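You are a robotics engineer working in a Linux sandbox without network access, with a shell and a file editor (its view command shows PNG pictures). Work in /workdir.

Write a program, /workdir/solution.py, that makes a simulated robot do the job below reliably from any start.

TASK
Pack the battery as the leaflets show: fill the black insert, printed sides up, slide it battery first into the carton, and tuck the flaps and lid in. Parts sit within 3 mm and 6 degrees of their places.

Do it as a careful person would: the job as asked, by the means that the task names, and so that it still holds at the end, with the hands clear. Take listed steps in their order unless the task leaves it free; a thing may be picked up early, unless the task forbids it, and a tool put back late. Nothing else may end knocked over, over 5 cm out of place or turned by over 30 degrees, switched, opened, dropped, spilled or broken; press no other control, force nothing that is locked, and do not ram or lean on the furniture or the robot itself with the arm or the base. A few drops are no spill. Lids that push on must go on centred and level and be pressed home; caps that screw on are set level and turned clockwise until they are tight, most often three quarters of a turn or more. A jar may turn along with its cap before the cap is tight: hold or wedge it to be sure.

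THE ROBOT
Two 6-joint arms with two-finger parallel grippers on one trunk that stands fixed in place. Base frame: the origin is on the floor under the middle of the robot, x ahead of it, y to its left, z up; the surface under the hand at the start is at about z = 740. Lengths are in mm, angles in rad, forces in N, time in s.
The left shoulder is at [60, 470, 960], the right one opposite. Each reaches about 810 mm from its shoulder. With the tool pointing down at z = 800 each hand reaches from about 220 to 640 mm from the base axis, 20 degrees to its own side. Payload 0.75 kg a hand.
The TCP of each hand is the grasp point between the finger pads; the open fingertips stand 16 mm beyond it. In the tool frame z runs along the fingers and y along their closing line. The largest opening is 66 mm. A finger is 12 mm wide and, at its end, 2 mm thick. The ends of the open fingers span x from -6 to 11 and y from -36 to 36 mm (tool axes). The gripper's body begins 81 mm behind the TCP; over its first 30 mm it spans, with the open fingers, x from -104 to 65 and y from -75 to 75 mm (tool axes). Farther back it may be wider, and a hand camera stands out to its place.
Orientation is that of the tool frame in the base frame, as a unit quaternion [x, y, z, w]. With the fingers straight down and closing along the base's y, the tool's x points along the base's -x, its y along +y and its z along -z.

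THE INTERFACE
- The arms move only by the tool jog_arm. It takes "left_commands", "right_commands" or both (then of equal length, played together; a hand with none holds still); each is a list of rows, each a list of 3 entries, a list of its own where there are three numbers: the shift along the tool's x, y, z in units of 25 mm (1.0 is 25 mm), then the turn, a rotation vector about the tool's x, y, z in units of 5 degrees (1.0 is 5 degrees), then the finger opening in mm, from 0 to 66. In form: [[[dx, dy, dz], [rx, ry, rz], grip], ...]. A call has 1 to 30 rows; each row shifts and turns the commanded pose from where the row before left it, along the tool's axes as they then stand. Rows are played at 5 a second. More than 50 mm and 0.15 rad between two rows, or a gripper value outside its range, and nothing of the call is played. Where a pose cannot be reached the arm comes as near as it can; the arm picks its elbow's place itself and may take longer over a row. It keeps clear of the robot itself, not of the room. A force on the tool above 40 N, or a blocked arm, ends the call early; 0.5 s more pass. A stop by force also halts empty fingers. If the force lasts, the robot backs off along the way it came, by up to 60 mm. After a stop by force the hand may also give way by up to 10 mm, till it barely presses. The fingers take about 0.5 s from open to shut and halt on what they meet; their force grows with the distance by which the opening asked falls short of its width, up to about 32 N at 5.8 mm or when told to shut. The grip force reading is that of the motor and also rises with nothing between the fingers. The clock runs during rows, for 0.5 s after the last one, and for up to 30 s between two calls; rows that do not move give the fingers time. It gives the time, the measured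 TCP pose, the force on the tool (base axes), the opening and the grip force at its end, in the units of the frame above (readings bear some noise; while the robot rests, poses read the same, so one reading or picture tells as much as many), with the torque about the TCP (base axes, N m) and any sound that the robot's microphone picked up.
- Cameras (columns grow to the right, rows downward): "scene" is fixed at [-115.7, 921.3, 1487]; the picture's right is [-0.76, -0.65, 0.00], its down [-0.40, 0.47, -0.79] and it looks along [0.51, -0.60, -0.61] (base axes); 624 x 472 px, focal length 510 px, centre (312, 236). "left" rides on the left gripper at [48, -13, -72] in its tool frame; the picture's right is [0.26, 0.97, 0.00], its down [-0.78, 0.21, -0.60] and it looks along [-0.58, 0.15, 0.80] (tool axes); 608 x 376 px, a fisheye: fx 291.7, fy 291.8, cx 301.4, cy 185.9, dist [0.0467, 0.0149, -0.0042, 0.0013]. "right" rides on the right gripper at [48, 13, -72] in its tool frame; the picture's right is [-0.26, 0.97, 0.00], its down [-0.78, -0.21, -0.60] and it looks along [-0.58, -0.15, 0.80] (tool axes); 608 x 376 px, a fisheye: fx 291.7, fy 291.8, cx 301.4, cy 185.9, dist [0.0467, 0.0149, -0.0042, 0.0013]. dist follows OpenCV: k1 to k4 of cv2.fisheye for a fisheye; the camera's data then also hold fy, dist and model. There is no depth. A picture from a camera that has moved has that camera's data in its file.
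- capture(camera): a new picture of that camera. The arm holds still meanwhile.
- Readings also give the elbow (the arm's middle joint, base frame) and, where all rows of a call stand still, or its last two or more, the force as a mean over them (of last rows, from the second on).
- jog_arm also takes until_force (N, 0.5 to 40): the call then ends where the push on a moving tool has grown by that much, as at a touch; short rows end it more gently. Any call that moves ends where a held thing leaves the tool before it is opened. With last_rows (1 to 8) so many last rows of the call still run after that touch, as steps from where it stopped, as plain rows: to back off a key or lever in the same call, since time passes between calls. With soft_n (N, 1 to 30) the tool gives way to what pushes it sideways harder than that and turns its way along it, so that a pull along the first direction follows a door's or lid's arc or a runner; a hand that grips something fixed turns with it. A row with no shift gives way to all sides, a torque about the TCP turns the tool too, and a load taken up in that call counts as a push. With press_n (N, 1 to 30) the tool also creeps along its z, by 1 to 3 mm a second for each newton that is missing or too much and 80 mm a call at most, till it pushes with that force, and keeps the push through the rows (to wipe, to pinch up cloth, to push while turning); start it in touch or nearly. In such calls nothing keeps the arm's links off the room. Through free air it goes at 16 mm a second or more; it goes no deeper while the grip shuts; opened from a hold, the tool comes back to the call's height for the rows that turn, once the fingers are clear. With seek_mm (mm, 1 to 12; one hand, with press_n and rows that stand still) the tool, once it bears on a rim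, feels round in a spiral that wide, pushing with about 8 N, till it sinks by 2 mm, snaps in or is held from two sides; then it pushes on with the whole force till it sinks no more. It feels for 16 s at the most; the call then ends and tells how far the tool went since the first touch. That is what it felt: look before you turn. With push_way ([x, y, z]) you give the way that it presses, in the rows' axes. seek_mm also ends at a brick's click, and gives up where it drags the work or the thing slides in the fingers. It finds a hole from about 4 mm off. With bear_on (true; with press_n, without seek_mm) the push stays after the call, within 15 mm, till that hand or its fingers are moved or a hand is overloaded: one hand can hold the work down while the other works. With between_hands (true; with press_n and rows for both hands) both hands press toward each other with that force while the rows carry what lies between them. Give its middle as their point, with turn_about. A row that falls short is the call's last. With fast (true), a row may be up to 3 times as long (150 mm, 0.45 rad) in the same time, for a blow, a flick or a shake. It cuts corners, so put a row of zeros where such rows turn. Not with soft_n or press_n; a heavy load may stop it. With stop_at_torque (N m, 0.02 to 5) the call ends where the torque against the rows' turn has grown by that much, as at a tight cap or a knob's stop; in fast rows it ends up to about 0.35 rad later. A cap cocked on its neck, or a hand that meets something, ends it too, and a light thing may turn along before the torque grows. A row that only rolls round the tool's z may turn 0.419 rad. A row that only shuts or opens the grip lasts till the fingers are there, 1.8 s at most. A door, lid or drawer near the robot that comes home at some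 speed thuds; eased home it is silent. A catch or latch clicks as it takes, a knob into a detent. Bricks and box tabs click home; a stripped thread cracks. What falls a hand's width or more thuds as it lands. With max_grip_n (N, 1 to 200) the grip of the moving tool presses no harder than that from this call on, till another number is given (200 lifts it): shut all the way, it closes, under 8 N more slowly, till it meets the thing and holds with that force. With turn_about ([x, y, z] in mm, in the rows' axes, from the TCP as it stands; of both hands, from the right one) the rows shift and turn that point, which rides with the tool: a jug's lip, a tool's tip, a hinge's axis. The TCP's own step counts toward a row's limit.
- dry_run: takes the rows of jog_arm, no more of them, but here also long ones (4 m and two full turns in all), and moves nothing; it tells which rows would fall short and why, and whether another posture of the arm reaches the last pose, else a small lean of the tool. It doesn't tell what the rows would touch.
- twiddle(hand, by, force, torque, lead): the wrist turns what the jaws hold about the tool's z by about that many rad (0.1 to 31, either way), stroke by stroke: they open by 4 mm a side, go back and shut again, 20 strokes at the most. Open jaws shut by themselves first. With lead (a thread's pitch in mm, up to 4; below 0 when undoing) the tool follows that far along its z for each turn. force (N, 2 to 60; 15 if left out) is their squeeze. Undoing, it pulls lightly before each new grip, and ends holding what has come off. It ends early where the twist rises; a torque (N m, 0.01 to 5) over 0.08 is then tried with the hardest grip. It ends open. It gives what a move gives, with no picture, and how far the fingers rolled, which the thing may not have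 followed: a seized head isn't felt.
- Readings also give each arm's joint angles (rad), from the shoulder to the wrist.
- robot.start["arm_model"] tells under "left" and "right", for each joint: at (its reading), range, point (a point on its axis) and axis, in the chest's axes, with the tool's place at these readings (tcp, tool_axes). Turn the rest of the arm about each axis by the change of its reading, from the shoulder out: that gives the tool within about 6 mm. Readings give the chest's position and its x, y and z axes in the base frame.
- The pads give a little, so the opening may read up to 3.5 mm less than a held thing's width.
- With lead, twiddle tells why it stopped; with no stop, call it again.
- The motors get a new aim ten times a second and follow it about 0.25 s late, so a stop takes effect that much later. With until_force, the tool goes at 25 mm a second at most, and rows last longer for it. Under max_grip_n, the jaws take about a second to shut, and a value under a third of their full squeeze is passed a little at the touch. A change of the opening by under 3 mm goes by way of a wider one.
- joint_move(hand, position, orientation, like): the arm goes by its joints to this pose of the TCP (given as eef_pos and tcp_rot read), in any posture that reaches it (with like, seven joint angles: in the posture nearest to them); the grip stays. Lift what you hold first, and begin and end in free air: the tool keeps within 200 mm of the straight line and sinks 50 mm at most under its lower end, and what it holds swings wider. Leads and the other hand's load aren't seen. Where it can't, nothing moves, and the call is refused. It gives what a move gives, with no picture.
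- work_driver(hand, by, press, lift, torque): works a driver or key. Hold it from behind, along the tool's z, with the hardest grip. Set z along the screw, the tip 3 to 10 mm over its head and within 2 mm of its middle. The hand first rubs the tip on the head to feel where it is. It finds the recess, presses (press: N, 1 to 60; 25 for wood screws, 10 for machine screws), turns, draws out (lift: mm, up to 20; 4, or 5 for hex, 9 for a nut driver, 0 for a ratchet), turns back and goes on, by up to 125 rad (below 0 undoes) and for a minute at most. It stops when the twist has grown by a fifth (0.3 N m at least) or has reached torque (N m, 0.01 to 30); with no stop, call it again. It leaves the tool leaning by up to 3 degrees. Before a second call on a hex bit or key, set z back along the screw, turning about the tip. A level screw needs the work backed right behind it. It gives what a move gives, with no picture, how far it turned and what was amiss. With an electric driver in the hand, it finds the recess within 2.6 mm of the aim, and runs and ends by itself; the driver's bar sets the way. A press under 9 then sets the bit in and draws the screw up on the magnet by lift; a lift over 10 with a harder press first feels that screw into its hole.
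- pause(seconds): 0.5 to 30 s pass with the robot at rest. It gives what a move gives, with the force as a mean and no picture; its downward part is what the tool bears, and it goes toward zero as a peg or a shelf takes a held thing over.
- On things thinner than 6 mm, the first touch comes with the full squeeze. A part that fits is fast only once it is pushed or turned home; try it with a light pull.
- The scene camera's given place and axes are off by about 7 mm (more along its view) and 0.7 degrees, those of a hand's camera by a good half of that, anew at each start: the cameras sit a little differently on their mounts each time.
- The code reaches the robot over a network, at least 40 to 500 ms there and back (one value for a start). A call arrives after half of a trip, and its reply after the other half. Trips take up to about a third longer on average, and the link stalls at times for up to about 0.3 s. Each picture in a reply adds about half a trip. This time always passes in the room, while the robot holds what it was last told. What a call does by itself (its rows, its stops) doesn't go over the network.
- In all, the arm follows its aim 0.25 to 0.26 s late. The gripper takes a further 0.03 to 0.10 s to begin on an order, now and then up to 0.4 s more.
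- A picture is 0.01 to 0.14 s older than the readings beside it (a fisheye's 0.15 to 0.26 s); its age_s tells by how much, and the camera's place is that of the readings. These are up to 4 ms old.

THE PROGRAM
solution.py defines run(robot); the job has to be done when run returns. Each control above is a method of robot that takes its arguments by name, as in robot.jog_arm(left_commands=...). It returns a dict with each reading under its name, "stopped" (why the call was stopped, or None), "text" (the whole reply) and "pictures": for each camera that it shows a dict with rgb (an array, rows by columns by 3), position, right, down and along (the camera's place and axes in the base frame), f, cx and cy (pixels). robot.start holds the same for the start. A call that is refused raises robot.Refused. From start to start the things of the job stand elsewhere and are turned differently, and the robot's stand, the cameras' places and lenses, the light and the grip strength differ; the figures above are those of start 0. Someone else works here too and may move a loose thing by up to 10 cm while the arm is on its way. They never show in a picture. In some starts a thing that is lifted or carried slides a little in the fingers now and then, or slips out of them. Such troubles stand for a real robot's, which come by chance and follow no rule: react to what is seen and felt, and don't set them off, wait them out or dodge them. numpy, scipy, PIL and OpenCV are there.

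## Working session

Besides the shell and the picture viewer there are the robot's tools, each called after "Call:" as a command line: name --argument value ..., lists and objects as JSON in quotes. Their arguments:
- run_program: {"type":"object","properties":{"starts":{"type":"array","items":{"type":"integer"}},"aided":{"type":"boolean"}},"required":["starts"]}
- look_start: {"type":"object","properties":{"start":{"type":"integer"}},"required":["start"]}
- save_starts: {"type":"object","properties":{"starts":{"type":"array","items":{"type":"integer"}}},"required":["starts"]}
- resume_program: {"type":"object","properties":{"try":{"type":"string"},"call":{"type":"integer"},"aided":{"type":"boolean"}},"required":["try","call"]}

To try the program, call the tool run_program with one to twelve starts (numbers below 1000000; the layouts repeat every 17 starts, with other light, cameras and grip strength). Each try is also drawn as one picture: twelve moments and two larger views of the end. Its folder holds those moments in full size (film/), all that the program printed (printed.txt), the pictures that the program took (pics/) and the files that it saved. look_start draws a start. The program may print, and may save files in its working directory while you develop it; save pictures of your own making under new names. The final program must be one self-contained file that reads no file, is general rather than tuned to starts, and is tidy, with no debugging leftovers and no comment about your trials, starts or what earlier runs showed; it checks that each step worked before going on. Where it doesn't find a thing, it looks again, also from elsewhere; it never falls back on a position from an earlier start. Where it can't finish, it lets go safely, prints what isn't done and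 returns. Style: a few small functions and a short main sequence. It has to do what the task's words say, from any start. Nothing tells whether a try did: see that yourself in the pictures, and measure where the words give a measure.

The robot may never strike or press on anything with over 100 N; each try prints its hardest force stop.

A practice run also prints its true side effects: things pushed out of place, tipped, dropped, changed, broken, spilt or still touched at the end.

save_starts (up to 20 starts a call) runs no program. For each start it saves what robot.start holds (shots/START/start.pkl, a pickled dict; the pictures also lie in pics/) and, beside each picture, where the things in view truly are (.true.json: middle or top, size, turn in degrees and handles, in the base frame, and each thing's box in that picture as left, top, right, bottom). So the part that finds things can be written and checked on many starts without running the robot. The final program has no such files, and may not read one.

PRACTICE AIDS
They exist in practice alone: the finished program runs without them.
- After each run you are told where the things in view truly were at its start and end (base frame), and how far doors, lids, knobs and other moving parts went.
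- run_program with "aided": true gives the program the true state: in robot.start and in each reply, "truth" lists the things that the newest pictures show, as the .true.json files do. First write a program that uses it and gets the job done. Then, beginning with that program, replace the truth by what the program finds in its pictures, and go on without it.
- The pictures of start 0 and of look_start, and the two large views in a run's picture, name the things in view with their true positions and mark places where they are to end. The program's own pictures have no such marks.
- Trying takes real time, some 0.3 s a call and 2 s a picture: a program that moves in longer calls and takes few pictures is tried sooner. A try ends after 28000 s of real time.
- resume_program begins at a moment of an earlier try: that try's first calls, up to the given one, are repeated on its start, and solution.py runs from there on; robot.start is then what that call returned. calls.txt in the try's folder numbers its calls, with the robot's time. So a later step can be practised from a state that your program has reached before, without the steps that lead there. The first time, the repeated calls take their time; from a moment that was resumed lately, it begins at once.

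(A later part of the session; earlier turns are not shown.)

```bash
cd /workdir && ls && wc -l src/*.py && cat src/e_grips.py
```

```text
ang.py
bench.py
build.py
dev
drops.py
dry.py
e1.py
e2.py
e3.py
e4.py
e5.py
ed.py
expo.py
fake.py
fin.py
final_063.py
fit_fing.py
fit_fing2.py
fit_ins.py
fit_ins0.py
fit_sag.py
fl.py
gr.py
hp.py
hp2.py
hp3.py
ip.py
jq.py
kinerr.py
lid.py
mf.py
mont.py
multi.py
noise.py
notes.py
off.py
pics
rb.py
rect0.py
runs
sf.py
shots
show.py
showfit.py
sj.py
solution.py
src
src_v1
src_v2
src_v3
src_v4
src_v5
src_v6
src_v7
src_v8
st.py
start0
summ.py
t1.py
t10.py
t11.py
t12.py
t13.py
t14.py
t15.py
t16.py
t17.py
t18.py
t19.py
t2.py
t20.py
t21.py
t22.py
t23.py
t24.py
t25.py
t26.py
t27.py
t28.py
t29.py
t3.py
t30.py
t31.py
t32.py
t4.py
t40.py
t41.py
t42.py
t43.py
t44.py
t45.py
t46.py
t47.py
t48.py
t49.py
t5.py
t50.py
t51.py
t52.py
t53.py
t54.py
t55.py
t56.py
t57.py
t58.py
t59.py
t6.py
t60.py
t61.py
t62.py
t63.py
t64.py
t65.py
t66.py
t67.py
t68.py
t7.py
t8.py
t9.py
tools.py
tr.py
trh.py
v
ver.py
  114 src/a_core.py
  115 src/b_arm.py
  110 src/c_shapes.py
  214 src/d_vision.py
   55 src/e_grips.py
  334 src/f_cell.py
  329 src/g_job.py
   25 src/h_main.py
 1296 total
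# ---------------------------------------------------------------- choosing an arm and a grip

TABLE, PEDESTALS, FIXTURE = 740, 760.5, 770.5       # the heights at which things lie
PLATFORM = 188, 844                                 # the front and top of the robot's own stand, with a margin
LEAFLETS = 72, .36                                  # how near behind the rest's middle they may stand, and their slope
HAND = np.array([(x, y * side, z) for side in (1, -1) for x, y, z in (
    (-21, 75, 81), (28, 75, 81), (-65, 30, 70), (-45, 30, 70), (60, 25, 97), (118, 25, 111), (-21, 65, 41))])
FINGERTIP = np.vstack([[(-4.8, 0, -.5), (4.8, 0, .3), (-4.8, 3, -.7)], np.linspace((-4.8, 1.6, -.7), (-10.3, 13.2, 27), 19),
                       np.linspace((4.8, 3, .3), (14.4, 3.4, 27), 7)])
AT_EASE = 15                                        # the most that easy reach counts for
Grip = namedtuple("Grip", "hand awkwardness width opening force")


def grips(middle, pitches, shifts, width, openings, force, awkwardness=0):
    """Grips across the y of a pose, with the hand turned round, set off along the thing, leaning or less open."""
    return [Grip(middle @ pose(yaw=turn) @ pose(shift, 0, 4.8 * abs(np.sin(np.radians(pitch))), pitch=pitch),
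                 awkwardness + abs(pitch - 6) * (.25 if pitch >= 0 else .4) + .2 * abs(shift) + (shift < 0) + 3 * (opening < openings[0]),
                 width, opening, force) for turn in (0, 180) for shift in shifts for pitch in pitches for opening in openings]


LEANS = (-20, -10, 0, 10, 20, 27, 33, 38)
GRIPS = {STRIP: grips(pose(z=-1.8), LEANS, (0, 12, -12), 26, (40, 32), 10) + grips(pose(z=-1.8, yaw=90), LEANS, (0,), 48, (62, 54), 10, 22),
         BOOKLET: grips(pose(z=-1, yaw=90), LEANS, (0, 12, 24, -24), 56, (66, 61), 10),
         BATTERY: grips(pose(z=-1.5), LEANS[1:5], (0, 20, -20), 37, (51, 43), 15),
         INSERT: grips(pose(12.3, 0, 9.2, yaw=90), LEANS[:5], (0, 10, -10), 16.6, (26,), 200)}
FULL_GRIPS = grips(pose(12.3, 0, 9.2, yaw=90), (0, 5, 10), (0,), 16.6, (26,), 200)
TAIL_GRIPS = grips(pose(86.5, 0, 9.2, yaw=90), (0, 5, 10, 20), (0,), 14.1, (24,), 200)
RUBS = grips(pose(yaw=90), (0, 10, 20), (0,), 0, (0,), 0) + grips(pose(), (0, 10, 20), (0,), 0, (0,), 0)
CIRCLES = [pose(z=-4)] + [pose(7 * np.cos(turn), 7 * np.sin(turn), -4) for turn in np.arange(25) * np.pi / 3]
CONTENTS = [(STRIP, pose(10, 30, 20.5), pose(50, 17.5, 4.2)), (STRIP, pose(10, -30, 20.5), pose(50, -17.5, 4.2)),
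            (BOOKLET, pose(100, 0, 20.5), pose(50, 0, 7.2)), (BATTERY, pose(-90, 0, 20.5), pose(-40.2, 0, 7.1))]


def fingertips(width, opening):
    """The points that the fingertips pass between two widths."""
    return np.vstack([(FINGERTIP + [0, gap / 2, 0]) * [1, side, 1] for gap in np.linspace(width, opening, 4) for side in (1, -1)])


def ease(arm, hand, rest):
    """How well an arm reaches a pose and the air over it; at -inf it doesn't."""
    x, _, z = apply(hand, HAND).T
    behind = apply(inv(rest.pose) @ hand, HAND)[:, 1]
    room = np.min([np.maximum(x - PLATFORM[0], z - PLATFORM[1]), z - PEDESTALS - 8,
                   LEAFLETS[0] + LEAFLETS[1] * (z - TABLE) - behind + 5])
    slack = arm.slack(hand, up(hand, 35)) if room > 0 else 0
    return min(100 * slack, 8 + room, AT_EASE) if slack > .015 else -np.inf


def apart(a, b, gap):
    """Whether the outlines of two things leave a gap."""
    def box(thing):
        return thing.pose[:2, 3].tolist(), (thing.shape.size[:2] + float(gap)).tolist(), heading(thing.pose)
    return cv2.rotatedRectangleIntersection(box(a), box(b))[0] == cv2.INTERSECT_NONE
```

```bash
cd /workdir && sed -n 1,260p src/g_job.py
```

```text
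# ---------------------------------------------------------------- filling the insert

def survey(cell):
    """Find the carton, the insert, the parts rest and the parts on it."""
    cell.search(cell.carton)
    cell.calibrate(cell.left, cell.carton)
    cell.search(cell.insert)
    cell.search(cell.rest, lambda place: heading(place) < 0)
    cell.parts = [Thing(shape, cell.rest.pose @ stand, seat) for shape, stand, seat in CONTENTS]
    for part in cell.parts:
        find_part(cell, part)


def find_part(cell, part):
    twins = [other for other in cell.parts if other is not part and other.shape is part.shape and not other.lost]
    view = cell.search(part, lambda place: all(norm((place - cell.place(twin))[:2, 3]) > 7 for twin in twins))
    part.seated = cell.on_insert(part.pose) and lies_in_pocket(cell, view, part)


def lies_in_pocket(cell, view, part):
    cell.sight(view, cell.insert, 5)
    fit, twist, _ = view.align(inv(view.pose) @ cell.insert.pose @ part.seat, part.shape.on_black, IN_POCKET, 5, 36)
    risen = (apply(motion(twist), part.shape.corners) - part.shape.corners)[:, 2].max()
    return fit > .7 and abs(twist[5]) < 5 and np.less([abs(twist[:2]).max(), risen], SEATED[part.shape]).all()


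def check_seats(cell, view, parts):
    """Make sure that these parts lie in their pockets."""
    strays = [part for part in parts if not lies_in_pocket(cell, view, part)]
    for part in strays:
        cell.lose(part)
    if strays:
        raise Trouble("the %s does not lie in its pocket" % strays[0].shape.name)


def find_strays(cell):
    """Find what has fallen or been moved; a booklet that may cover a stray strip pack goes back on the rest."""
    *strips, booklet, battery = cell.parts
    if cell.insert.lost:
        cell.search(cell.insert)
        for part in cell.parts:
            if cell.on_insert(cell.place(part), 20) and depth(cell.carton, cell.insert.pose) < 0:
                cell.lose(part)
    for part in (battery, booklet):
        if part.lost:
            find_part(cell, part)
    if booklet.seated:
        return
    if cell.on_insert(booklet.pose, 20) and not all(strip.seated for strip in strips):
        stand = cell.rest.pose @ CONTENTS[2][1]
        cell.put_down(take(cell, booklet, stand), stand)
    for strip in strips:
        if strip.lost:
            find_part(cell, strip)


def merit(cell, parts, things, shift):
    """How well parts could be put into their pockets, and the insert into the carton, if some things were shifted."""
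    places = [thing.pose for thing in things]
    for thing in things:
        thing.pose = shift @ thing.pose
    merits = [cell.choose(part, GRIPS[part.shape], cell.insert.pose @ part.seat)[0] for part in parts]
    merits.append(cell.choose(cell.insert, FULL_GRIPS, entry(cell.carton, 0), entry(cell.carton, 90))[0])
    for thing, place in zip(things, places):
        thing.pose = place
    return np.maximum(merits, -60).sum()


def set_out_insert(cell, parts):
    """Bring the insert to where it is out of the way of these parts and their pockets are within easy reach, unless it lies well."""
    def worth(place):
        return merit(cell, parts, [insert, *riders], place @ inv(was))

    def handling(place):
        return cell.choose(insert, GRIPS[INSERT], place)[0]

    insert, was, riders = cell.insert, cell.insert.pose, [part for part in parts if cell.on_insert(part.pose)]
    places = [cell.rest.pose @ pose(along, -aside) for aside in (190, 150, 120) for along in range(-150, 101, 50)]
    places = [pose(*place[:2, 3], TABLE, yaw=heading(place)) for place in places if apart(Thing(INSERT, place), cell.carton, 80)
              and all(part in riders or apart(Thing(INSERT, place), part, 5) for part in parts)]
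    best = max(places, default=insert.home, key=lambda place: worth(place) + handling(place))
    lies_well = (worth(was) > worth(best) - (20 if insert.grips_tried else 8)
                 and abs(heading(was) + 90) < 30 and insert.doubt is LEVEL and apart(insert, cell.carton, 45))
    if not lies_well and handling(best) > -np.inf:
        arm = cell.pick(insert, GRIPS[INSERT], best)
        cell.put_down(arm, best)
        for part in riders:
            part.pose = best @ inv(was) @ part.pose
        cell.sight(cell.look(arm), insert)


def nudge(cell, part):
    """Move a part into its pocket, if that is near, or down from what it leans on, or to where the fingers get round it."""
    def room(shift):
        farthest = pose(*shift + 8 * shift / norm(shift)) @ part.pose
        return min(0, 2 + cell.clearance(apply(farthest, grid(3, 1 / 6).reshape(-1, 3) * part.shape.size), part).min())

    seat, downhill = cell.insert.pose @ part.seat, part.pose[:2, 2]
    if norm((seat - part.pose)[:2, 3]) < 30 and norm(between(seat, part.pose)[3:]) < 30:
        shifts = [(seat - part.pose)[:2, 3]]
    elif norm(downhill) > .2:
        shifts = sorted([far * downhill / norm(downhill) for far in (20, 10, 4)], key=room, reverse=True)
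    else:
        shifts = [far * side for far in (28, -28, 12, -12, 50, -50) for side in part.pose[:2, :2].T]
        shifts.sort(key=lambda shift: 20 * room(shift) + merit(cell, [part], [part], pose(*shift)), reverse=True)
    by_edge = [shift for shift in shifts if cell.choose(part, cell.pushes(part, shift))[0] > -np.inf]
    shift = (by_edge + shifts)[0]
    way = shift / norm(shift)
    if by_edge:
        cell.stroke(part, [pose(), pose(*shift + 12 * way)], cell.pushes(part, shift))
    elif part.shape is BOOKLET and cell.on_insert(part.pose):
        cell.stroke(part, CIRCLES)
    else:
        cell.stroke(part, 2 * [pose(*far * way, rise - far * way @ downhill) for far, rise in ((-4, 5), (-4, -3), (14, -3), (14, 5))])
    part.pose = pose(*shift) @ level(part.pose)
    cell.lose(part)
    raise Trouble("the %s had to be nudged" % part.shape.name)


def take(cell, part, goal):
    """Pick a part up to bring it to a goal, unless it leans steeply or is hemmed in; gives the arm."""
    if part.grips_tried:
        cell.inspect(part)
    if part.pose[2, 2] < .92 or cell.choose(part, GRIPS[part.shape], goal)[0] == -np.inf:
        nudge(cell, part)
    return cell.pick(part, GRIPS[part.shape], goal)


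def fill(cell, part):
    """Put a part into its pocket."""
    def over_pocket(height=0):
        return up(cell.release_pose(arm, insert.pose @ part.seat), height)

    insert = cell.insert
    arm = take(cell, part, insert.pose @ part.seat)
    cell.travel(arm, over_pocket(25) @ pose(-18), 780)
    cell.sight(cell.check_hold(arm), insert)
    arm.move(over_pocket(8))
    cell.track(cell.check_hold(arm), insert)
    if part.shape is BATTERY:
        arm.settle(over_pocket(8))
    arm.move(over_pocket(), step=5)
    arm.settle(over_pocket())
    cell.release(arm, insert.pose @ part.seat)
    part.seated = True
    check_seats(cell, cell.look(arm), [twin for twin in cell.parts if twin.shape is part.shape and twin.seated])


def rub_in(cell, strips, booklet):
    """Rub the booklet round, so that strip packs that have jumped under it slip back and let it lie flat."""
    check_seats(cell, cell.stroke(booklet, CIRCLES), [booklet])
    for strip in strips:
        strip.lost, strip.seated = False, True


# ---------------------------------------------------------------- loading the carton

def mouth(carton):
    """The frame of the carton's mouth: on its lower edge, with y into the carton."""
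    return carton.pose @ pose(0, 99, 0, yaw=180)


def entry(carton, deep, lift=2.6):
    """The insert's pose when its battery end is so deep in the carton."""
    return mouth(carton) @ pose(0, deep - 93.5, lift, yaw=-90)


def depth(carton, place):
    """How deep the battery end of an insert is in the carton's mouth; below zero it is outside."""
    aside, deep, height = apply(inv(mouth(carton)) @ place, [-93.5, 0, 0])
    return deep if abs(aside) < 20 and height > -6 else -99


def fingertip(x, y, z, pitch=20):
    """The pose of the shut hand, its camera toward the carton, with the leading corner of its tip at a point."""
    return pose(x, y, z, pitch=pitch, yaw=-90) @ pose(4.8)


def sight_carton(cell, hand):
    """Look at the carton's mouth from a hand pose in the mouth's frame."""
    cell.travel(cell.left, mouth(cell.carton) @ hand, 805)
    view = cell.look(cell.left)
    cell.sight(view, cell.carton, 12)
    return view


def slide_in(cell, arm, goal):
    """Slide the held insert to a depth; where it catches, draw back and try higher and lower."""
    for higher in (0, 1.5, -1.3, 2.7):
        if higher:
            arm.move(entry(cell.carton, reached - 6, 2.4 + higher) @ inv(arm.hold), step=4, free=False)
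        arm.move(entry(cell.carton, goal, 2.4 + higher) @ inv(arm.hold), step=4, free=False)
        reached = depth(cell.carton, arm.pose @ arm.hold)
        if reached > goal - 7:
            return reached
    if reached < 15:
        arm.move(entry(cell.carton, -25) @ inv(arm.hold), step=4, free=False)
    raise Trouble("the insert catches in the carton's mouth")


def bring_to_mouth(cell):
    """Carry the full insert by its middle rib and line it up before the carton; gives the arm."""
    for hand in (pose(0, 20, 100, pitch=25, yaw=-90), pose(20, 0, 50, pitch=10, yaw=-90)):
        sight_carton(cell, hand)
    arm = cell.pick(cell.insert, FULL_GRIPS, entry(cell.carton, 90))
    cell.travel(arm, entry(cell.carton, -45, 6) @ inv(arm.hold), 785)
    for goal, lift in ((-12, 4), (-3, 2.6), (-3, 2.6)):
        cell.track(cell.check_hold(arm), cell.carton)
        arm.move(entry(cell.carton, goal, lift) @ inv(arm.hold), step=4)
    arm.settle(entry(cell.carton, -3) @ inv(arm.hold), .8)
    return arm


def slide(cell, arm, *goals):
    """Slide the held insert to these depths and let go of it."""
    for goal in goals:
        reached = slide_in(cell, arm, goal)
    arm.move(arm.pose, free=False)
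    cell.release(arm, entry(cell.carton, reached, 1))


def take_tail(cell):
    """Grip the half inserted insert by its tail, which may have sunk, and level it; gives the arm."""
    if cell.insert.doubt is LEVEL:
        cell.belief.forget(cell.insert, TIPPED)
        cell.insert.doubt = TIPPED
    arm = cell.grasp(cell.insert, TAIL_GRIPS, entry(cell.carton, 160))
    arm.move(entry(cell.carton, depth(cell.carton, cell.insert.pose)) @ inv(arm.hold), step=3, free=False)
    cell.track(cell.check_hold(arm, False), cell.carton)
    return arm


def fill_insert(cell):
    """Put in the parts that are not yet in their pockets; of the strip packs, one that lies in the other's way goes first."""
    *strips, booklet, battery = cell.parts
    strips.sort(key=lambda strip: (not cell.on_insert(strip.pose), -round(strip.pose[2, 3] / 8)))
    loose = [part for part in (*strips, booklet, battery) if not part.seated]
    if loose:
        set_out_insert(cell, loose)
    if booklet.seated and strips[0].lost:
        rub_in(cell, strips, booklet)
    for part in loose:
        if not part.seated:
            fill(cell, part)


def load_carton(cell):
    """Do what is still to do till the full insert is so far in that it can't tip the carton."""
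    if depth(cell.carton, cell.insert.pose) > 115:
        return
    find_strays(cell)
    if depth(cell.carton, cell.insert.pose) < 0:
        fill_insert(cell)
        slide(cell, bring_to_mouth(cell), 11, 45, 97)
    slide(cell, take_tail(cell), 160)


def push_home(cell):
```

```bash
cd /workdir && cat src/f_cell.py
```

```text
# ---------------------------------------------------------------- finding, picking and placing

LOOKOUTS = (390, 430), (480, 220), (320, 200), (300, -30), (450, 0), (300, 400), (470, 480), (380, 110)
VANTAGES = [pose(x, y, 940, pitch=32, yaw=90) for x in range(260, 560, 20) for y in range(-100, 560, 20)]
FIRST_LOOKS = {"left": ((-10, 170, 32, 90), (-140, 170, 32, 90), (-70, 130, 32, 90)),
               "right": ((-30, 180, 32, -90), (-30, 110, 20, -50), (-30, 110, 32, -90), (-30, 140, 38, -110))}
IN_HAND = np.diag([2.5, .4, 1.2, 1, 3, .5]) ** 2
IN_POCKET = np.diag([3, 3, 3, 5, 5, 3]) ** 2
SEATED = {STRIP: (1.85, 2), BOOKLET: (2.6, 1.6), BATTERY: (2.6, 3.6)}   # how far a part may seem off its seat, and a corner over it


class Cell:
    """The two arms and what is known of the things around them."""

    def __init__(self, robot):
        self.robot = robot
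        self.left, self.right = Arm(robot, "left"), Arm(robot, "right")
        self.belief = Belief([self.left, self.right])
        self.carton = Thing(CARTON, pose(390, 430, FIXTURE))
        self.insert = Thing(INSERT, pose(300, 80, TABLE))
        self.rest = Thing(REST, pose(470, 100, TABLE))
        self.parts = []
        self.right.jump(pose(330, -430, 990))
        self.left.jump(pose(390, 430, 960, pitch=32, yaw=90))

    def look(self, arm):
        """Take a picture; open, empty fingers in it also tell where the camera sits on the hand."""
        view = View(arm, self.robot.capture(camera=arm.side)["pictures"][arm.side])
        unsure = arm.camera_doubt[2, 2] ** .5
        if arm.load is None and arm.width > 30 and unsure > .12:
            twist, known = view.descend(inv(arm.camera), finger_edges(arm.width), arm.camera_doubt, 2 + 6 * unsure, np.zeros(6))
            if view.agreement(inv(arm.camera) @ motion(twist), finger_edges(arm.width)) > .7:
                arm.camera, arm.camera_doubt = inv(motion(twist)) @ arm.camera, inv(inv(arm.camera_doubt) + known)
        for hull in finger_hulls(arm.width):
            view.hide(inv(arm.camera), hull)
        self.belief.age(arm)
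        return view

    def place(self, part):
        return self.insert.pose @ part.seat if part.seated else part.pose

    def lose(self, thing):
        """Note that a thing has to be found again."""
        thing.pose, thing.doubt, thing.lost, thing.seated = self.place(thing), ASTRAY, True, False

    def on_insert(self, place, margin=0):
        middle = (inv(self.insert.pose) @ place)[None, :3, 3]
        return INSERT.top(middle, margin)[0] > 0 and middle[0, 2] > -2

    def under_carton(self, place):
        middle = (inv(self.carton.pose) @ place)[None, :3, 3]
        return CARTON.top(middle)[0] > 0 and middle[0, 2] < -10

    def clearance(self, points, *but):
        """How high points stand over the table and over the things on it."""
        gaps = [points[:, 2] - TABLE]
        for thing in (self.rest, self.insert, *self.parts):
            if thing in self.belief.members and not thing.lost and thing not in but:
                local = apply(inv(self.place(thing)), points)
                gaps.append(local[:, 2] - thing.shape.top(local))
        return np.min(gaps, axis=0)

    def edges(self, thing, place, marks=False):
        """The edges, or only the marks, of a thing at a place, but for those under the stand, in the carton or by the rest's rim."""
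        edges = thing.shape.marks if marks else thing.shape.on_black if self.on_insert(place) else thing.shape.edges
        points = apply(place, edges[:, :3])
        in_carton = (thing is self.insert) & (CARTON.top(apply(inv(self.carton.pose), points), 8) > 0)
        outer, inner = (REST.top(apply(inv(self.rest.pose), points), margin) > 0 for margin in (4.5, -4.5))
        by_rim = (thing in self.parts) & outer & ~inner
        return edges[(points[:, 0] > PLATFORM[0] + 6) & ~in_carton & ~by_rim]

    def track(self, view, thing, reach=5, start=np.zeros(6)):
        """Correct a thing's pose from a picture; tells whether the thing shows near where it was."""
        T, edges = inv(view.pose) @ thing.pose, self.edges(thing, thing.pose)
        if not len(edges):
            return False
        fit, twist, known = view.align(T, edges, thing.doubt + self.belief.spread(view.arm, thing.pose), reach, 45, start)
        return fit > .55 and self.belief.take_in(view, thing, twist, known, view.agreement(T @ motion(twist), edges, 65) > .8)

    def detect(self, view, thing):
        """Where a thing may lie in a picture, best first: how well it fits, how much of it shows, and its pose."""
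        found, shape = [], thing.shape
        for place in [thing.pose] + view.candidates(shape, np.r_[view.pose[:2, 3], thing.pose[2, 3]], 170 + shape.size.max() / 2):
            T = inv(view.pose) @ place
            if len(self.edges(thing, place, True)) and not self.under_carton(place):
                fit, twist, _ = view.align(T, self.edges(thing, place), thing.doubt + self.belief.spread(view.arm, place),
                                           shape.size.max() / 14, 45)
                found.append(((fit + view.agreement(T @ motion(twist), self.edges(thing, place, True), 20)) / 2,
                              view.share(T @ motion(twist), shape), place @ motion(twist * (thing.doubt.diagonal() > 1))))
        return sorted(found, key=lambda entry: -entry[0])

    def adopt(self, view, thing, place):
        """Take a thing to be at a new place, and to lie flat there if it can and the picture fits that about as well."""
        gaps = self.clearance(apply(level(place), grid(2, 1 / 5).reshape(-1, 3) * thing.shape.size), thing, *self.parts)
        if place[2, 2] > (.988 if np.ptp(gaps) < 1 else .998) and abs(gaps.min()) < 4.5 and gaps[12] < gaps.min() + 1:
            flat, edges = up(level(place), -gaps.min()), self.edges(thing, place)
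            fit = view.align(inv(view.pose) @ flat, edges, LEVEL + self.belief.spread(view.arm, flat), 4, 45)[0]
            if fit > view.agreement(inv(view.pose) @ place, edges, 45) - .05:
                place, thing.doubt = flat, LEVEL
        thing.pose = place
        self.belief.forget(thing, thing.doubt)
        return self.track(view, thing, 12) and self.track(view, thing)

    def spot(self, view, thing, reach=8):
        """Track a thing, if need be from where a search of the picture finds it nearby."""
        if self.track(view, thing, reach):
            return True
        if view.share(inv(view.pose) @ thing.pose, thing.shape) > .3:
            for fit, _, place in self.detect(view, thing):
                off = between(thing.pose, place)
                if fit > .83 and norm(off[:3]) < 45 and norm(off[3:]) < 20 and self.track(view, thing, 8, off):
                    return self.track(view, thing)
        return False

    def sight(self, view, thing, reach=8):
        """Correct the pose of a thing that must be in view, near where it was."""
        if not self.spot(view, thing, reach):
            self.lose(thing)
            raise Trouble("the %s is not where it was" % thing.shape.name)

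    def search(self, thing, wanted=lambda place: True):
        """Look for a thing from above: where it was, where something like it shows, and all over; gives the last view."""
        arm, shape, was = self.left, thing.shape, thing.pose
        hints = [was] + [pose(x, y, was[2, 3], yaw=90) for x, y in sorted(LOOKOUTS, key=lambda spot: norm(spot - was[:2, 3]))]
        spots = [spot for spot in VANTAGES if arm.slack(spot) > .1]
        for turn in range(14):
            view = self.look(arm)
            for other in (self.carton, self.insert, self.rest):
                in_view = view.share(inv(view.pose) @ other.pose, other.shape) > .25
                if other is not thing and other in self.belief.members and in_view and not other.lost:
                    self.spot(view, other, 10)
            found = [entry for entry in self.detect(view, thing) if entry[0] > .73 and wanted(entry[2])]
            for fit, share, place in sorted(found, key=lambda entry: norm((entry[2] - was)[:3, 3]) / 300 - entry[0]):
                if fit > .84 - .006 * turn and share > .8 and self.adopt(view, thing, place):
                    thing.lost = False
                    return view
                if turn % 3 != 2:
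                    hints.insert(0, place)
                    break
            hint = hints.pop(0) if hints else was
            best = max(spots, key=lambda spot: view.share(inv(spot @ arm.camera) @ hint, shape, 20) - norm((spot - hint)[:3, 3]) / 500)
            spots = [spot for spot in spots if norm((spot - best)[:3, 3]) > 30]
            self.travel(arm, best)
        raise Trouble("the %s was not found" % shape.name)

    def calibrate(self, arm, thing):
        """Let an arm look at a thing from two places, which tells how far its hand is turned from the readings."""
        spots = [pose(*thing.pose[:3, 3] + [0, y, z], pitch=pitch, yaw=yaw) for y, z, pitch, yaw in FIRST_LOOKS[arm.side]]
        for spot in [spot for spot in spots if arm.slack(spot) > .05][:2]:
            self.travel(arm, spot)
            self.sight(self.look(arm), thing, 10)
        arm.calibrated = True

    def way_out(self, place, shape):
        """The shift that takes a load out from under the carton's open lid and away from the robot's stand."""
        points, at = apply(place, grid(4, 1 / 8).reshape(-1, 3) * shape.size), mouth(self.carton)
        x, y, z = apply(inv(at), points).T
        back = (y + 45)[(abs(x) < 65) & (y < 20) & (z < -10)].max(initial=0)
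        return pose(*[max(0, PLATFORM[0] + 4 - points[:, 0].min()), 0, 0] - back * at[:3, 1])

    def travel(self, arm, target, height=800):
        """Go to a pose through free air; the other arm makes room, and the hand turns where nothing is near."""
        other = self.right if arm is self.left else self.left
        if other.pose[2, 3] < 980:
            other.move(up(other.pose, max(0, 830 - other.pose[2, 3])), pose(330, 430 * SIDE[other.side], 990))
        start, turns = arm.pose, abs(arm.solve(target)[5] - arm.q[5]) > .6
        if arm.load:
            start = self.way_out(start @ arm.hold, arm.load.shape) @ start
        way = [up(T, max(0, (810 if turns else height) - T[2, 3])) for T in (start, target)]
        if turns:
            lane = [pose(np.clip(T[0, 3], 325, max(325, self.rest.pose[0, 3] - 45)) - T[0, 3]) @ T for T in way]
            way[1:1] = [T for T in lane if arm.slack(T) > 0]
        arm.move(start, *way, target, step=4 if arm.load is self.insert and self.parts[0].seated else 25)

    def choose(self, thing, ways, *goals):
        """The merit of the best way to take a thing and hold it at its goals, the arm, and the grip."""
        best = -np.inf, None, None
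        for way in sorted(ways, key=lambda way: way.awkwardness):
            if AT_EASE - way.awkwardness > best[0]:
                grip = self.fit_in(thing, way)
                for arm, cost in ((self.left, grip.awkwardness), (self.right, grip.awkwardness + 4)):
                    merit = min(ease(arm, place @ grip.hand, self.rest) for place in (self.place(thing), *goals)) - cost
                    best = max(best, (merit, arm, grip), key=lambda option: option[0])
        return best

    def reach(self, thing, ways, *goals):
        """The best arm, ready for work, and its grip."""
        merit, arm, grip = self.choose(thing, ways, *goals)
        if merit == -np.inf:
            self.lose(thing)
            raise Trouble("the %s is out of reach" % thing.shape.name)
        if not arm.calibrated:
            self.calibrate(arm, self.insert)
        return arm, grip

    def fit_in(self, thing, grip):
        """A grip raised till the fingertips just bear on what is there; that and earlier tries count against it."""
        tips = apply(grip.hand, fingertips(grip.width + 3, grip.opening))
        raised = max(0, -1.2 - self.clearance(apply(self.place(thing), tips)).min())
        misses = grip.force > 0 and tips[:, 2].min() + raised > thing.shape.size[2] - 2.2
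        tries = sum(norm(between(grip.hand, hand)) < 14 for hand in thing.grips_tried)
        return grip._replace(hand=up(grip.hand, raised), awkwardness=np.inf if misses else grip.awkwardness + 6 * raised + 4 * tries)

    def grasp(self, thing, ways, goal):
        """Grip a thing so that it can be brought to its goal; gives the arm."""
        earlier = thing.grips_tried
        for height in (70, 25) if thing.doubt is LEVEL else (70, 60, 25):
            if height > 50:
                thing.grips_tried = earlier
                arm, grip = self.reach(thing, ways, goal)
                thing.grips_tried = [*earlier, grip.hand]
            arm.grip = 66
            self.travel(arm, up(thing.pose @ grip.hand, height), 800 if height > 50 else 0)
            view = self.look(arm)
            if thing is not self.insert:
                self.track(view, self.insert if self.on_insert(thing.pose, 30) else self.rest, height / 6)
            self.sight(view, thing, height / 6)
        hand = thing.pose @ self.fit_in(thing, grip).hand
        arm.fingers(grip.opening)
        arm.move(hand @ pose(z=12), hand @ pose(z=4), step=8)
        arm.settle(hand @ pose(z=4), .6)
        for lower in (0, 1, 1.5):
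            arm.move(up(hand, -lower), step=2, free=False)
            if (arm.pose - hand)[2, 3] < .7:
                break
        arm.fingers(grip.width - 6, grip.force, rows=6)
        arm.load, arm.hold = thing, inv(arm.pose) @ thing.pose
        arm.hold[1, 3] = inv(grip.hand)[1, 3]
        if thing.doubt is LEVEL:
            thing.home = thing.pose
        return arm

    def pick(self, thing, ways, goal):
        arm = self.grasp(thing, ways, goal)
        arm.move(up(arm.pose, 9), step=8)
        self.check_hold(arm, False)
        return arm

    def check_hold(self, arm, strict=True):
        """See how the hand holds its load; gives the view, with the load left out."""
        view, shape = self.look(arm), arm.load.shape
        if abs(arm.width - arm.grip - 4.5) > 3.5:
            raise Trouble("the %s is not held" % shape.name)
        slopes = np.array([between(arm.hold, motion(step) @ arm.hold) * 100 for step in np.eye(6) / 100]).T
        edges = self.edges(arm.load, arm.pose @ arm.hold) if shape is INSERT else shape.on_black
        fit, twist, _ = view.align(inv(arm.camera) @ arm.hold, edges, slopes @ IN_HAND @ slopes.T, 5, 36)
        if fit > .65:
            arm.hold = arm.hold @ motion(twist)
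        elif strict:
            raise Trouble("the %s has turned in the fingers" % shape.name)
        view.hide(inv(arm.camera) @ arm.hold, shape.corners)
        return view

    def release_pose(self, arm, place):
        """The hand's pose for letting go of its load at a place, with the fingertips clear of what is there."""
        hand, but = place @ inv(arm.hold), self.parts if arm.load is self.insert else []
        return up(hand, max(.5, 1.6 - self.clearance(apply(hand, fingertips(arm.width, arm.width + 5)), arm.load, *but).min()))

    def release(self, arm, place):
        arm.fingers(arm.width + 5)
        arm.load.pose, arm.load.doubt = place, LEVEL
        self.belief.forget(arm.load, LEVEL)
        arm.load = None
        arm.move(up(arm.pose, 25), step=8)
        arm.fingers(66)

    def put_down(self, arm, place):
        """Set the load down at a free place."""
        arm.load.home = place
        self.travel(arm, up(place, 10) @ inv(arm.hold), 790)
        self.check_hold(arm, False)
        arm.move(self.release_pose(arm, place), step=4, free=False)
        self.release(arm, place)

    def pushes(self, part, shift):
        """The ways to set the shut fingertips beside a part so that they can push it by a shift, clear of all else."""
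        size, way, ways = part.shape.size, np.r_[shift / norm(shift), 0], []
        back = -way @ part.pose[:3, :2]
        rim = apply(part.pose, [*back / abs(2 * back / size[:2]).max(), size[2]])
        for grip in RUBS:
            hand = pose(*rim - 9 * way, yaw=heading(part.pose)) @ grip.hand
            gaps = [self.clearance(apply(hand, fingertips(0, 0)) + far * way, part).min() for far in np.arange(0, norm(shift) + 14, 3)]
            lower = gaps[0] + 1 if gaps[0] < min(gaps) + .3 else min(gaps) - .7
            if min(gaps) > 1.6:
                ways.append(grip._replace(hand=inv(part.pose) @ up(hand, -min(lower, size[2] + 1))))
        return ways

    def hover(self, part, ways=()):
        """See a part from close over it, or over one of these hand poses; gives the view and the hand's pose below."""
        upright = inv(self.place(part)) @ level(self.place(part))
        arm, grip = self.reach(part, ways or [way._replace(hand=upright @ way.hand) for way in RUBS])
        arm.grip = 66
        self.travel(arm, up(self.place(part) @ grip.hand, 45))
        view = self.look(arm)
        self.track(view, self.insert if self.on_insert(self.place(part), 30) else self.rest, 8)
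        self.sight(view, self.insert if part.seated else part)
        return view, self.place(part) @ grip.hand

    def inspect(self, part):
        """Find anew, from near by, how a part lies."""
        part.doubt = ASTRAY
        self.belief.forget(part, ASTRAY)
        self.adopt(self.hover(part)[0], part, part.pose)

    def stroke(self, part, shifts, ways=()):
        """Set the shut fingertips on a part, or beside it, and take them through shifts of the base frame; gives a last view."""
        view, hand = self.hover(part, ways)
        arm = view.arm
        arm.fingers(0)
        arm.move(up(hand, 8), step=8)
        arm.move(*[shift @ hand for shift in shifts], step=4, free=False)
        arm.move(up(arm.pose, 35), step=8)
        arm.fingers(66)
        return self.look(arm)

    def let_go(self):
        """Put back what a hand still holds, note where a fallen thing may lie, and draw the hands back."""
        for arm in (self.left, self.right):
            thing = arm.load
            inside = thing and depth(self.carton, arm.pose @ arm.hold) > 0
            if thing and not inside and arm.holds():
                with suppress(Trouble):
                    self.put_down(arm, thing.home)
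            if arm.load:
                place, arm.load = arm.pose @ arm.hold, None
                thing.pose = place if inside else pose(*place[:2, 3], TABLE + 8, yaw=heading(place))
                arm.fingers(arm.width + 5)
            if thing:
                self.lose(thing)
            if arm.pose[2, 3] < 870:
                with suppress(Trouble):
                    arm.move(arm.pose @ pose(z=20), free=False)
                arm.jump(up(arm.pose, 880 - arm.pose[2, 3]))
                arm.fingers(66)
```

```bash
cd /workdir && sed -n 260,329p src/g_job.py; cat src/h_main.py; cat build.py; cat multi.py; ls dev; cat dev/z2.py; cat dev/r4.py
```

```text
def push_home(cell):
    """Push the insert in with the shut fingertips. Each stroke starts low and rises, to lift the insert where it catches."""
    def pusher(y, rise=0):
        return mouth(cell.carton) @ fingertip(0, y, np.interp(y, [-110, -50], [-1, 6]) + rise, np.interp(y, [-110, -15], [15, 35]))

    arm = cell.left
    arm.grip = 0
    cell.travel(arm, pusher(depth(cell.carton, cell.insert.pose) - 210), 810)
    for _ in range(10):
        reached = (inv(mouth(cell.carton)) @ arm.pose @ pose(-4.8))[1, 3]
        if reached > 1.5:
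            return arm.move(pusher(-15, 3), pusher(-25, 35))
        arm.move(pusher(reached - 5, 4), pusher(reached - 5), pusher(min(reached + 38, 10), 4), step=6, free=False)
    raise Trouble("the insert does not go all the way in")


# ---------------------------------------------------------------- shutting the carton

def sight_mouth(cell):
    cell.left.grip = 0
    return sight_carton(cell, fingertip(0, -25, 80, 22))


def open_flaps(cell):
    """The sides whose flaps still stand out over the mat."""
    view = sight_mouth(cell)
    beside = np.array([[(side * (54 + out / 4), -out, z) for out in (8, 10, 12) for z in (9, 11, 13)] for side in (1, -1)])
    green = np.median(tones(view.colours(mouth(cell.carton), beside))[..., 1], axis=1)
    return [side for side, tone in zip((1, -1), green) if tone < .9]


def fold_flaps(cell):
    """Sweep each side flap round into the mouth."""
    arm = cell.left
    arm.grip = 0
    for side in (1, -1):
        sight_carton(cell, fingertip(side * 72, 0, 46, 22))
        at = mouth(cell.carton)
        arm.move(at @ fingertip(side * 72, -8, 8), step=6)
        arm.move(*[at @ fingertip(side * x, y, 8) for x, y in ((58, -9), (50, -8), (44, -5), (43, 0), (43, 3))], step=5, free=False)
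        arm.move(at @ fingertip(side * 36, -20, 10), at @ fingertip(side * 30, -20, 35), step=8)
    if open_flaps(cell):
        raise Trouble("a side flap still stands open")


def white_band(cell):
    """From where to where along the carton the white lid and its tongue show from above."""
    view = sight_mouth(cell)
    ys = np.arange(-24, 16, .25)
    points = np.array([[(x, y, 19) for x in range(8, 44, 3)] for y in ys])
    white = np.median(view.colours(mouth(cell.carton), points).min(2), axis=1)
    band = ys[white > .6 * white.max()]
    return band.min(), band.max()


def tuck_lid(cell):
    """Bend the tongue over with one leaning finger, then raise the lid from below and press it shut."""
    arm, finger = cell.left, pose(roll=38) @ pose(0, 29, 0)
    arm.grip = 58
    sight_carton(cell, pose(0, -40, 35) @ finger)
    at = mouth(cell.carton)
    arm.move(at @ pose(0, -40, -8) @ finger, step=8)
    for stroke in (((-26, -7), (-25, 0), (-23, 7), (-19, 13), (-14, 15), (-11, 13), (-9, 11)),
                   ((-27, 14), (-27, -5)),
                   ((-14, -4), (-13, 1), (-11.5, 5), (-9.5, 7.5), (-7.5, 9), (-5, 10), (7, 10))):
        arm.move(*[at @ pose(0, y, z) @ finger for y, z in stroke], step=4, free=False)
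    arm.move(at @ pose(0, -18, 10) @ finger, at @ pose(0, -22, 35) @ finger, step=8)
    outer, inner = white_band(cell)
    if outer < -8 or inner > 2.5:
        raise Trouble("the lid is not tucked in")
# ---------------------------------------------------------------- the job

def persist(cell, step, tries):
    """Do a step; after a trouble, let go and try again."""
    for tries_left in reversed(range(tries)):
        try:
            if cell.carton.lost:
                cell.search(cell.carton)
            return step(cell)
        except (Trouble, cell.robot.Refused) as trouble:
            cell.let_go()
            if not tries_left:
                raise Trouble("%s (%s)" % (step.__name__.replace("_", " "), trouble))
            print("Trying again:", trouble)


def run(robot):
    cell = Cell(robot)
    try:
        for step, tries in ((survey, 2), (load_carton, 20), (push_home, 3), (fold_flaps, 4), (tuck_lid, 5)):
            persist(cell, step, tries)
        cell.travel(cell.left, pose(330, 430, 990))
        print("The battery is packed.")
    except (Trouble, robot.Refused) as trouble:
        print("Not done:", trouble)
# build.py main.py [run checkpoint]  -> solution.py with hooks;  build.py final -> clean program
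import sys,glob,pickle
s=''.join(open(f).read() for f in sorted(glob.glob('src/*.py')))
if sys.argv[1]!='final':
    s+=open('dev/dbg.py').read()
    if len(sys.argv)>2:
        c=[r for t,r in pickle.load(open('runs/%s/log.pkl'%sys.argv[2],'rb')) if t=='check' and r['name']==sys.argv[3]][-1]
        s+='RESUME = (%d, "%s")\n'%(c['call'],c['blob']);print('resume at call',c['call'])
    s+=open('dev/'+sys.argv[1]).read()
open('solution.py','w').write(s.rstrip()+'\n');compile(s,'solution.py','exec')
# multi.py main.py run:checkpoint ... -> solution.py that picks the checkpoint by the robot's time
import sys,glob,pickle
s=''.join(open(f).read() for f in sorted(glob.glob('src/*.py')))+open('dev/dbg.py').read();R={}
for a in sys.argv[2:]:
    run,name=a.split(':');run=run.replace('_','_start')
    c=[r for t,r in pickle.load(open('runs/%s/log.pkl'%run,'rb')) if t=='check' and r['name']==name][-1]
    t={int(l.split()[0]):float(l.split()[1]) for l in open('runs/%s/calls.txt'%run) if l[0].isdigit()}[c['call']]
    R[t]=(c['call'],c['blob']);print(run,c['call'],t)
s+='RESUMES = %r\n_restore = restore\ndef restore(robot):\n    global RESUME\n    RESUME = RESUMES[min(RESUMES, key=lambda t: abs(t - robot.start["time"]))]\n    return _restore(robot)\n'%R
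s+=open('dev/'+sys.argv[1]).read()
open('solution.py','w').write(s.rstrip()+'\n');compile(s,'solution.py','exec')
base0.py
base1.py
dbg.py
e1.py
e2.py
e3.py
e4.py
edge0.py
kin.py
p1.py
p2.py
p3.py
p4.py
p5.py
r1.py
r2.py
r3.py
r4.py
v1.py
x1.py
x2.py
x3.py
x4.py
x5.py
x6.py
x7.py
y1.py
y2.py
y3.py
y4.py
y5.py
y6.py
y7.py
z1.py
z2.py
# deliberate drops, to practise recovery
RNG = [None]; ARMED = [None]; DONE = set(); CHANCE = .6
_travel = Cell.travel
def _tr(self, arm, target, *a):
    if arm.load is not None:
        key = (id(arm.load), self.parts[-1].seated)
        if key not in DONE:
            DONE.add(key)
            if RNG[0].random() < CHANCE: ARMED[0] = arm
    try: _travel(self, arm, target, *a)
    finally: ARMED[0] = None
Cell.travel = _tr
_follow2 = Arm.follow
def _f2(self, path, *a, **k):
    if ARMED[0] is not self: return _follow2(self, path, *a, **k)
    ARMED[0] = None; n = max(1, int(len(path) * RNG[0].uniform(.1, .95)))
    _follow2(self, path[:n], *a, **k)
    grip = self.grip; self.grip = min(66, self.width + 6); self.send([self.aim] * 3); self.grip = grip; self.send([self.aim] * 4)
    raise Trouble('DROP %s at %s' % (self.load.shape.name, self.pose[:3, 3].round()))
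Arm.follow = _f2
_persist2 = persist
def persist(cell, step, tries): return _persist2(cell, step, tries + 8 * (step is load_carton))
_run = run
def run(robot):
    RNG[0] = np.random.default_rng(int(abs(np.sum(robot.start['left_eef_pos'])) * 1000 + abs(robot.start['left_wrist_force'][0]) * 10))
    _run(robot)
run = guarded(run)
# fill the insert from a checkpoint, then stop
class Stop(Exception): pass
def bring_to_mouth(cell): raise Stop()
def run(robot):
    cell, = restore(robot)
    _rub = Cell.stroke
    def rub(self, *a):
        v = _rub(self, *a); contents(robot, 'stroked %d %s' % (len(a[1]), a[1][-1][:2, 3])); return v
    Cell.stroke = rub
    try: persist(cell, load_carton, 9)
    except Stop: print('filled')
    except Trouble as t: print('Not done', t)
    contents(robot, 'end')
run = guarded(run)
```

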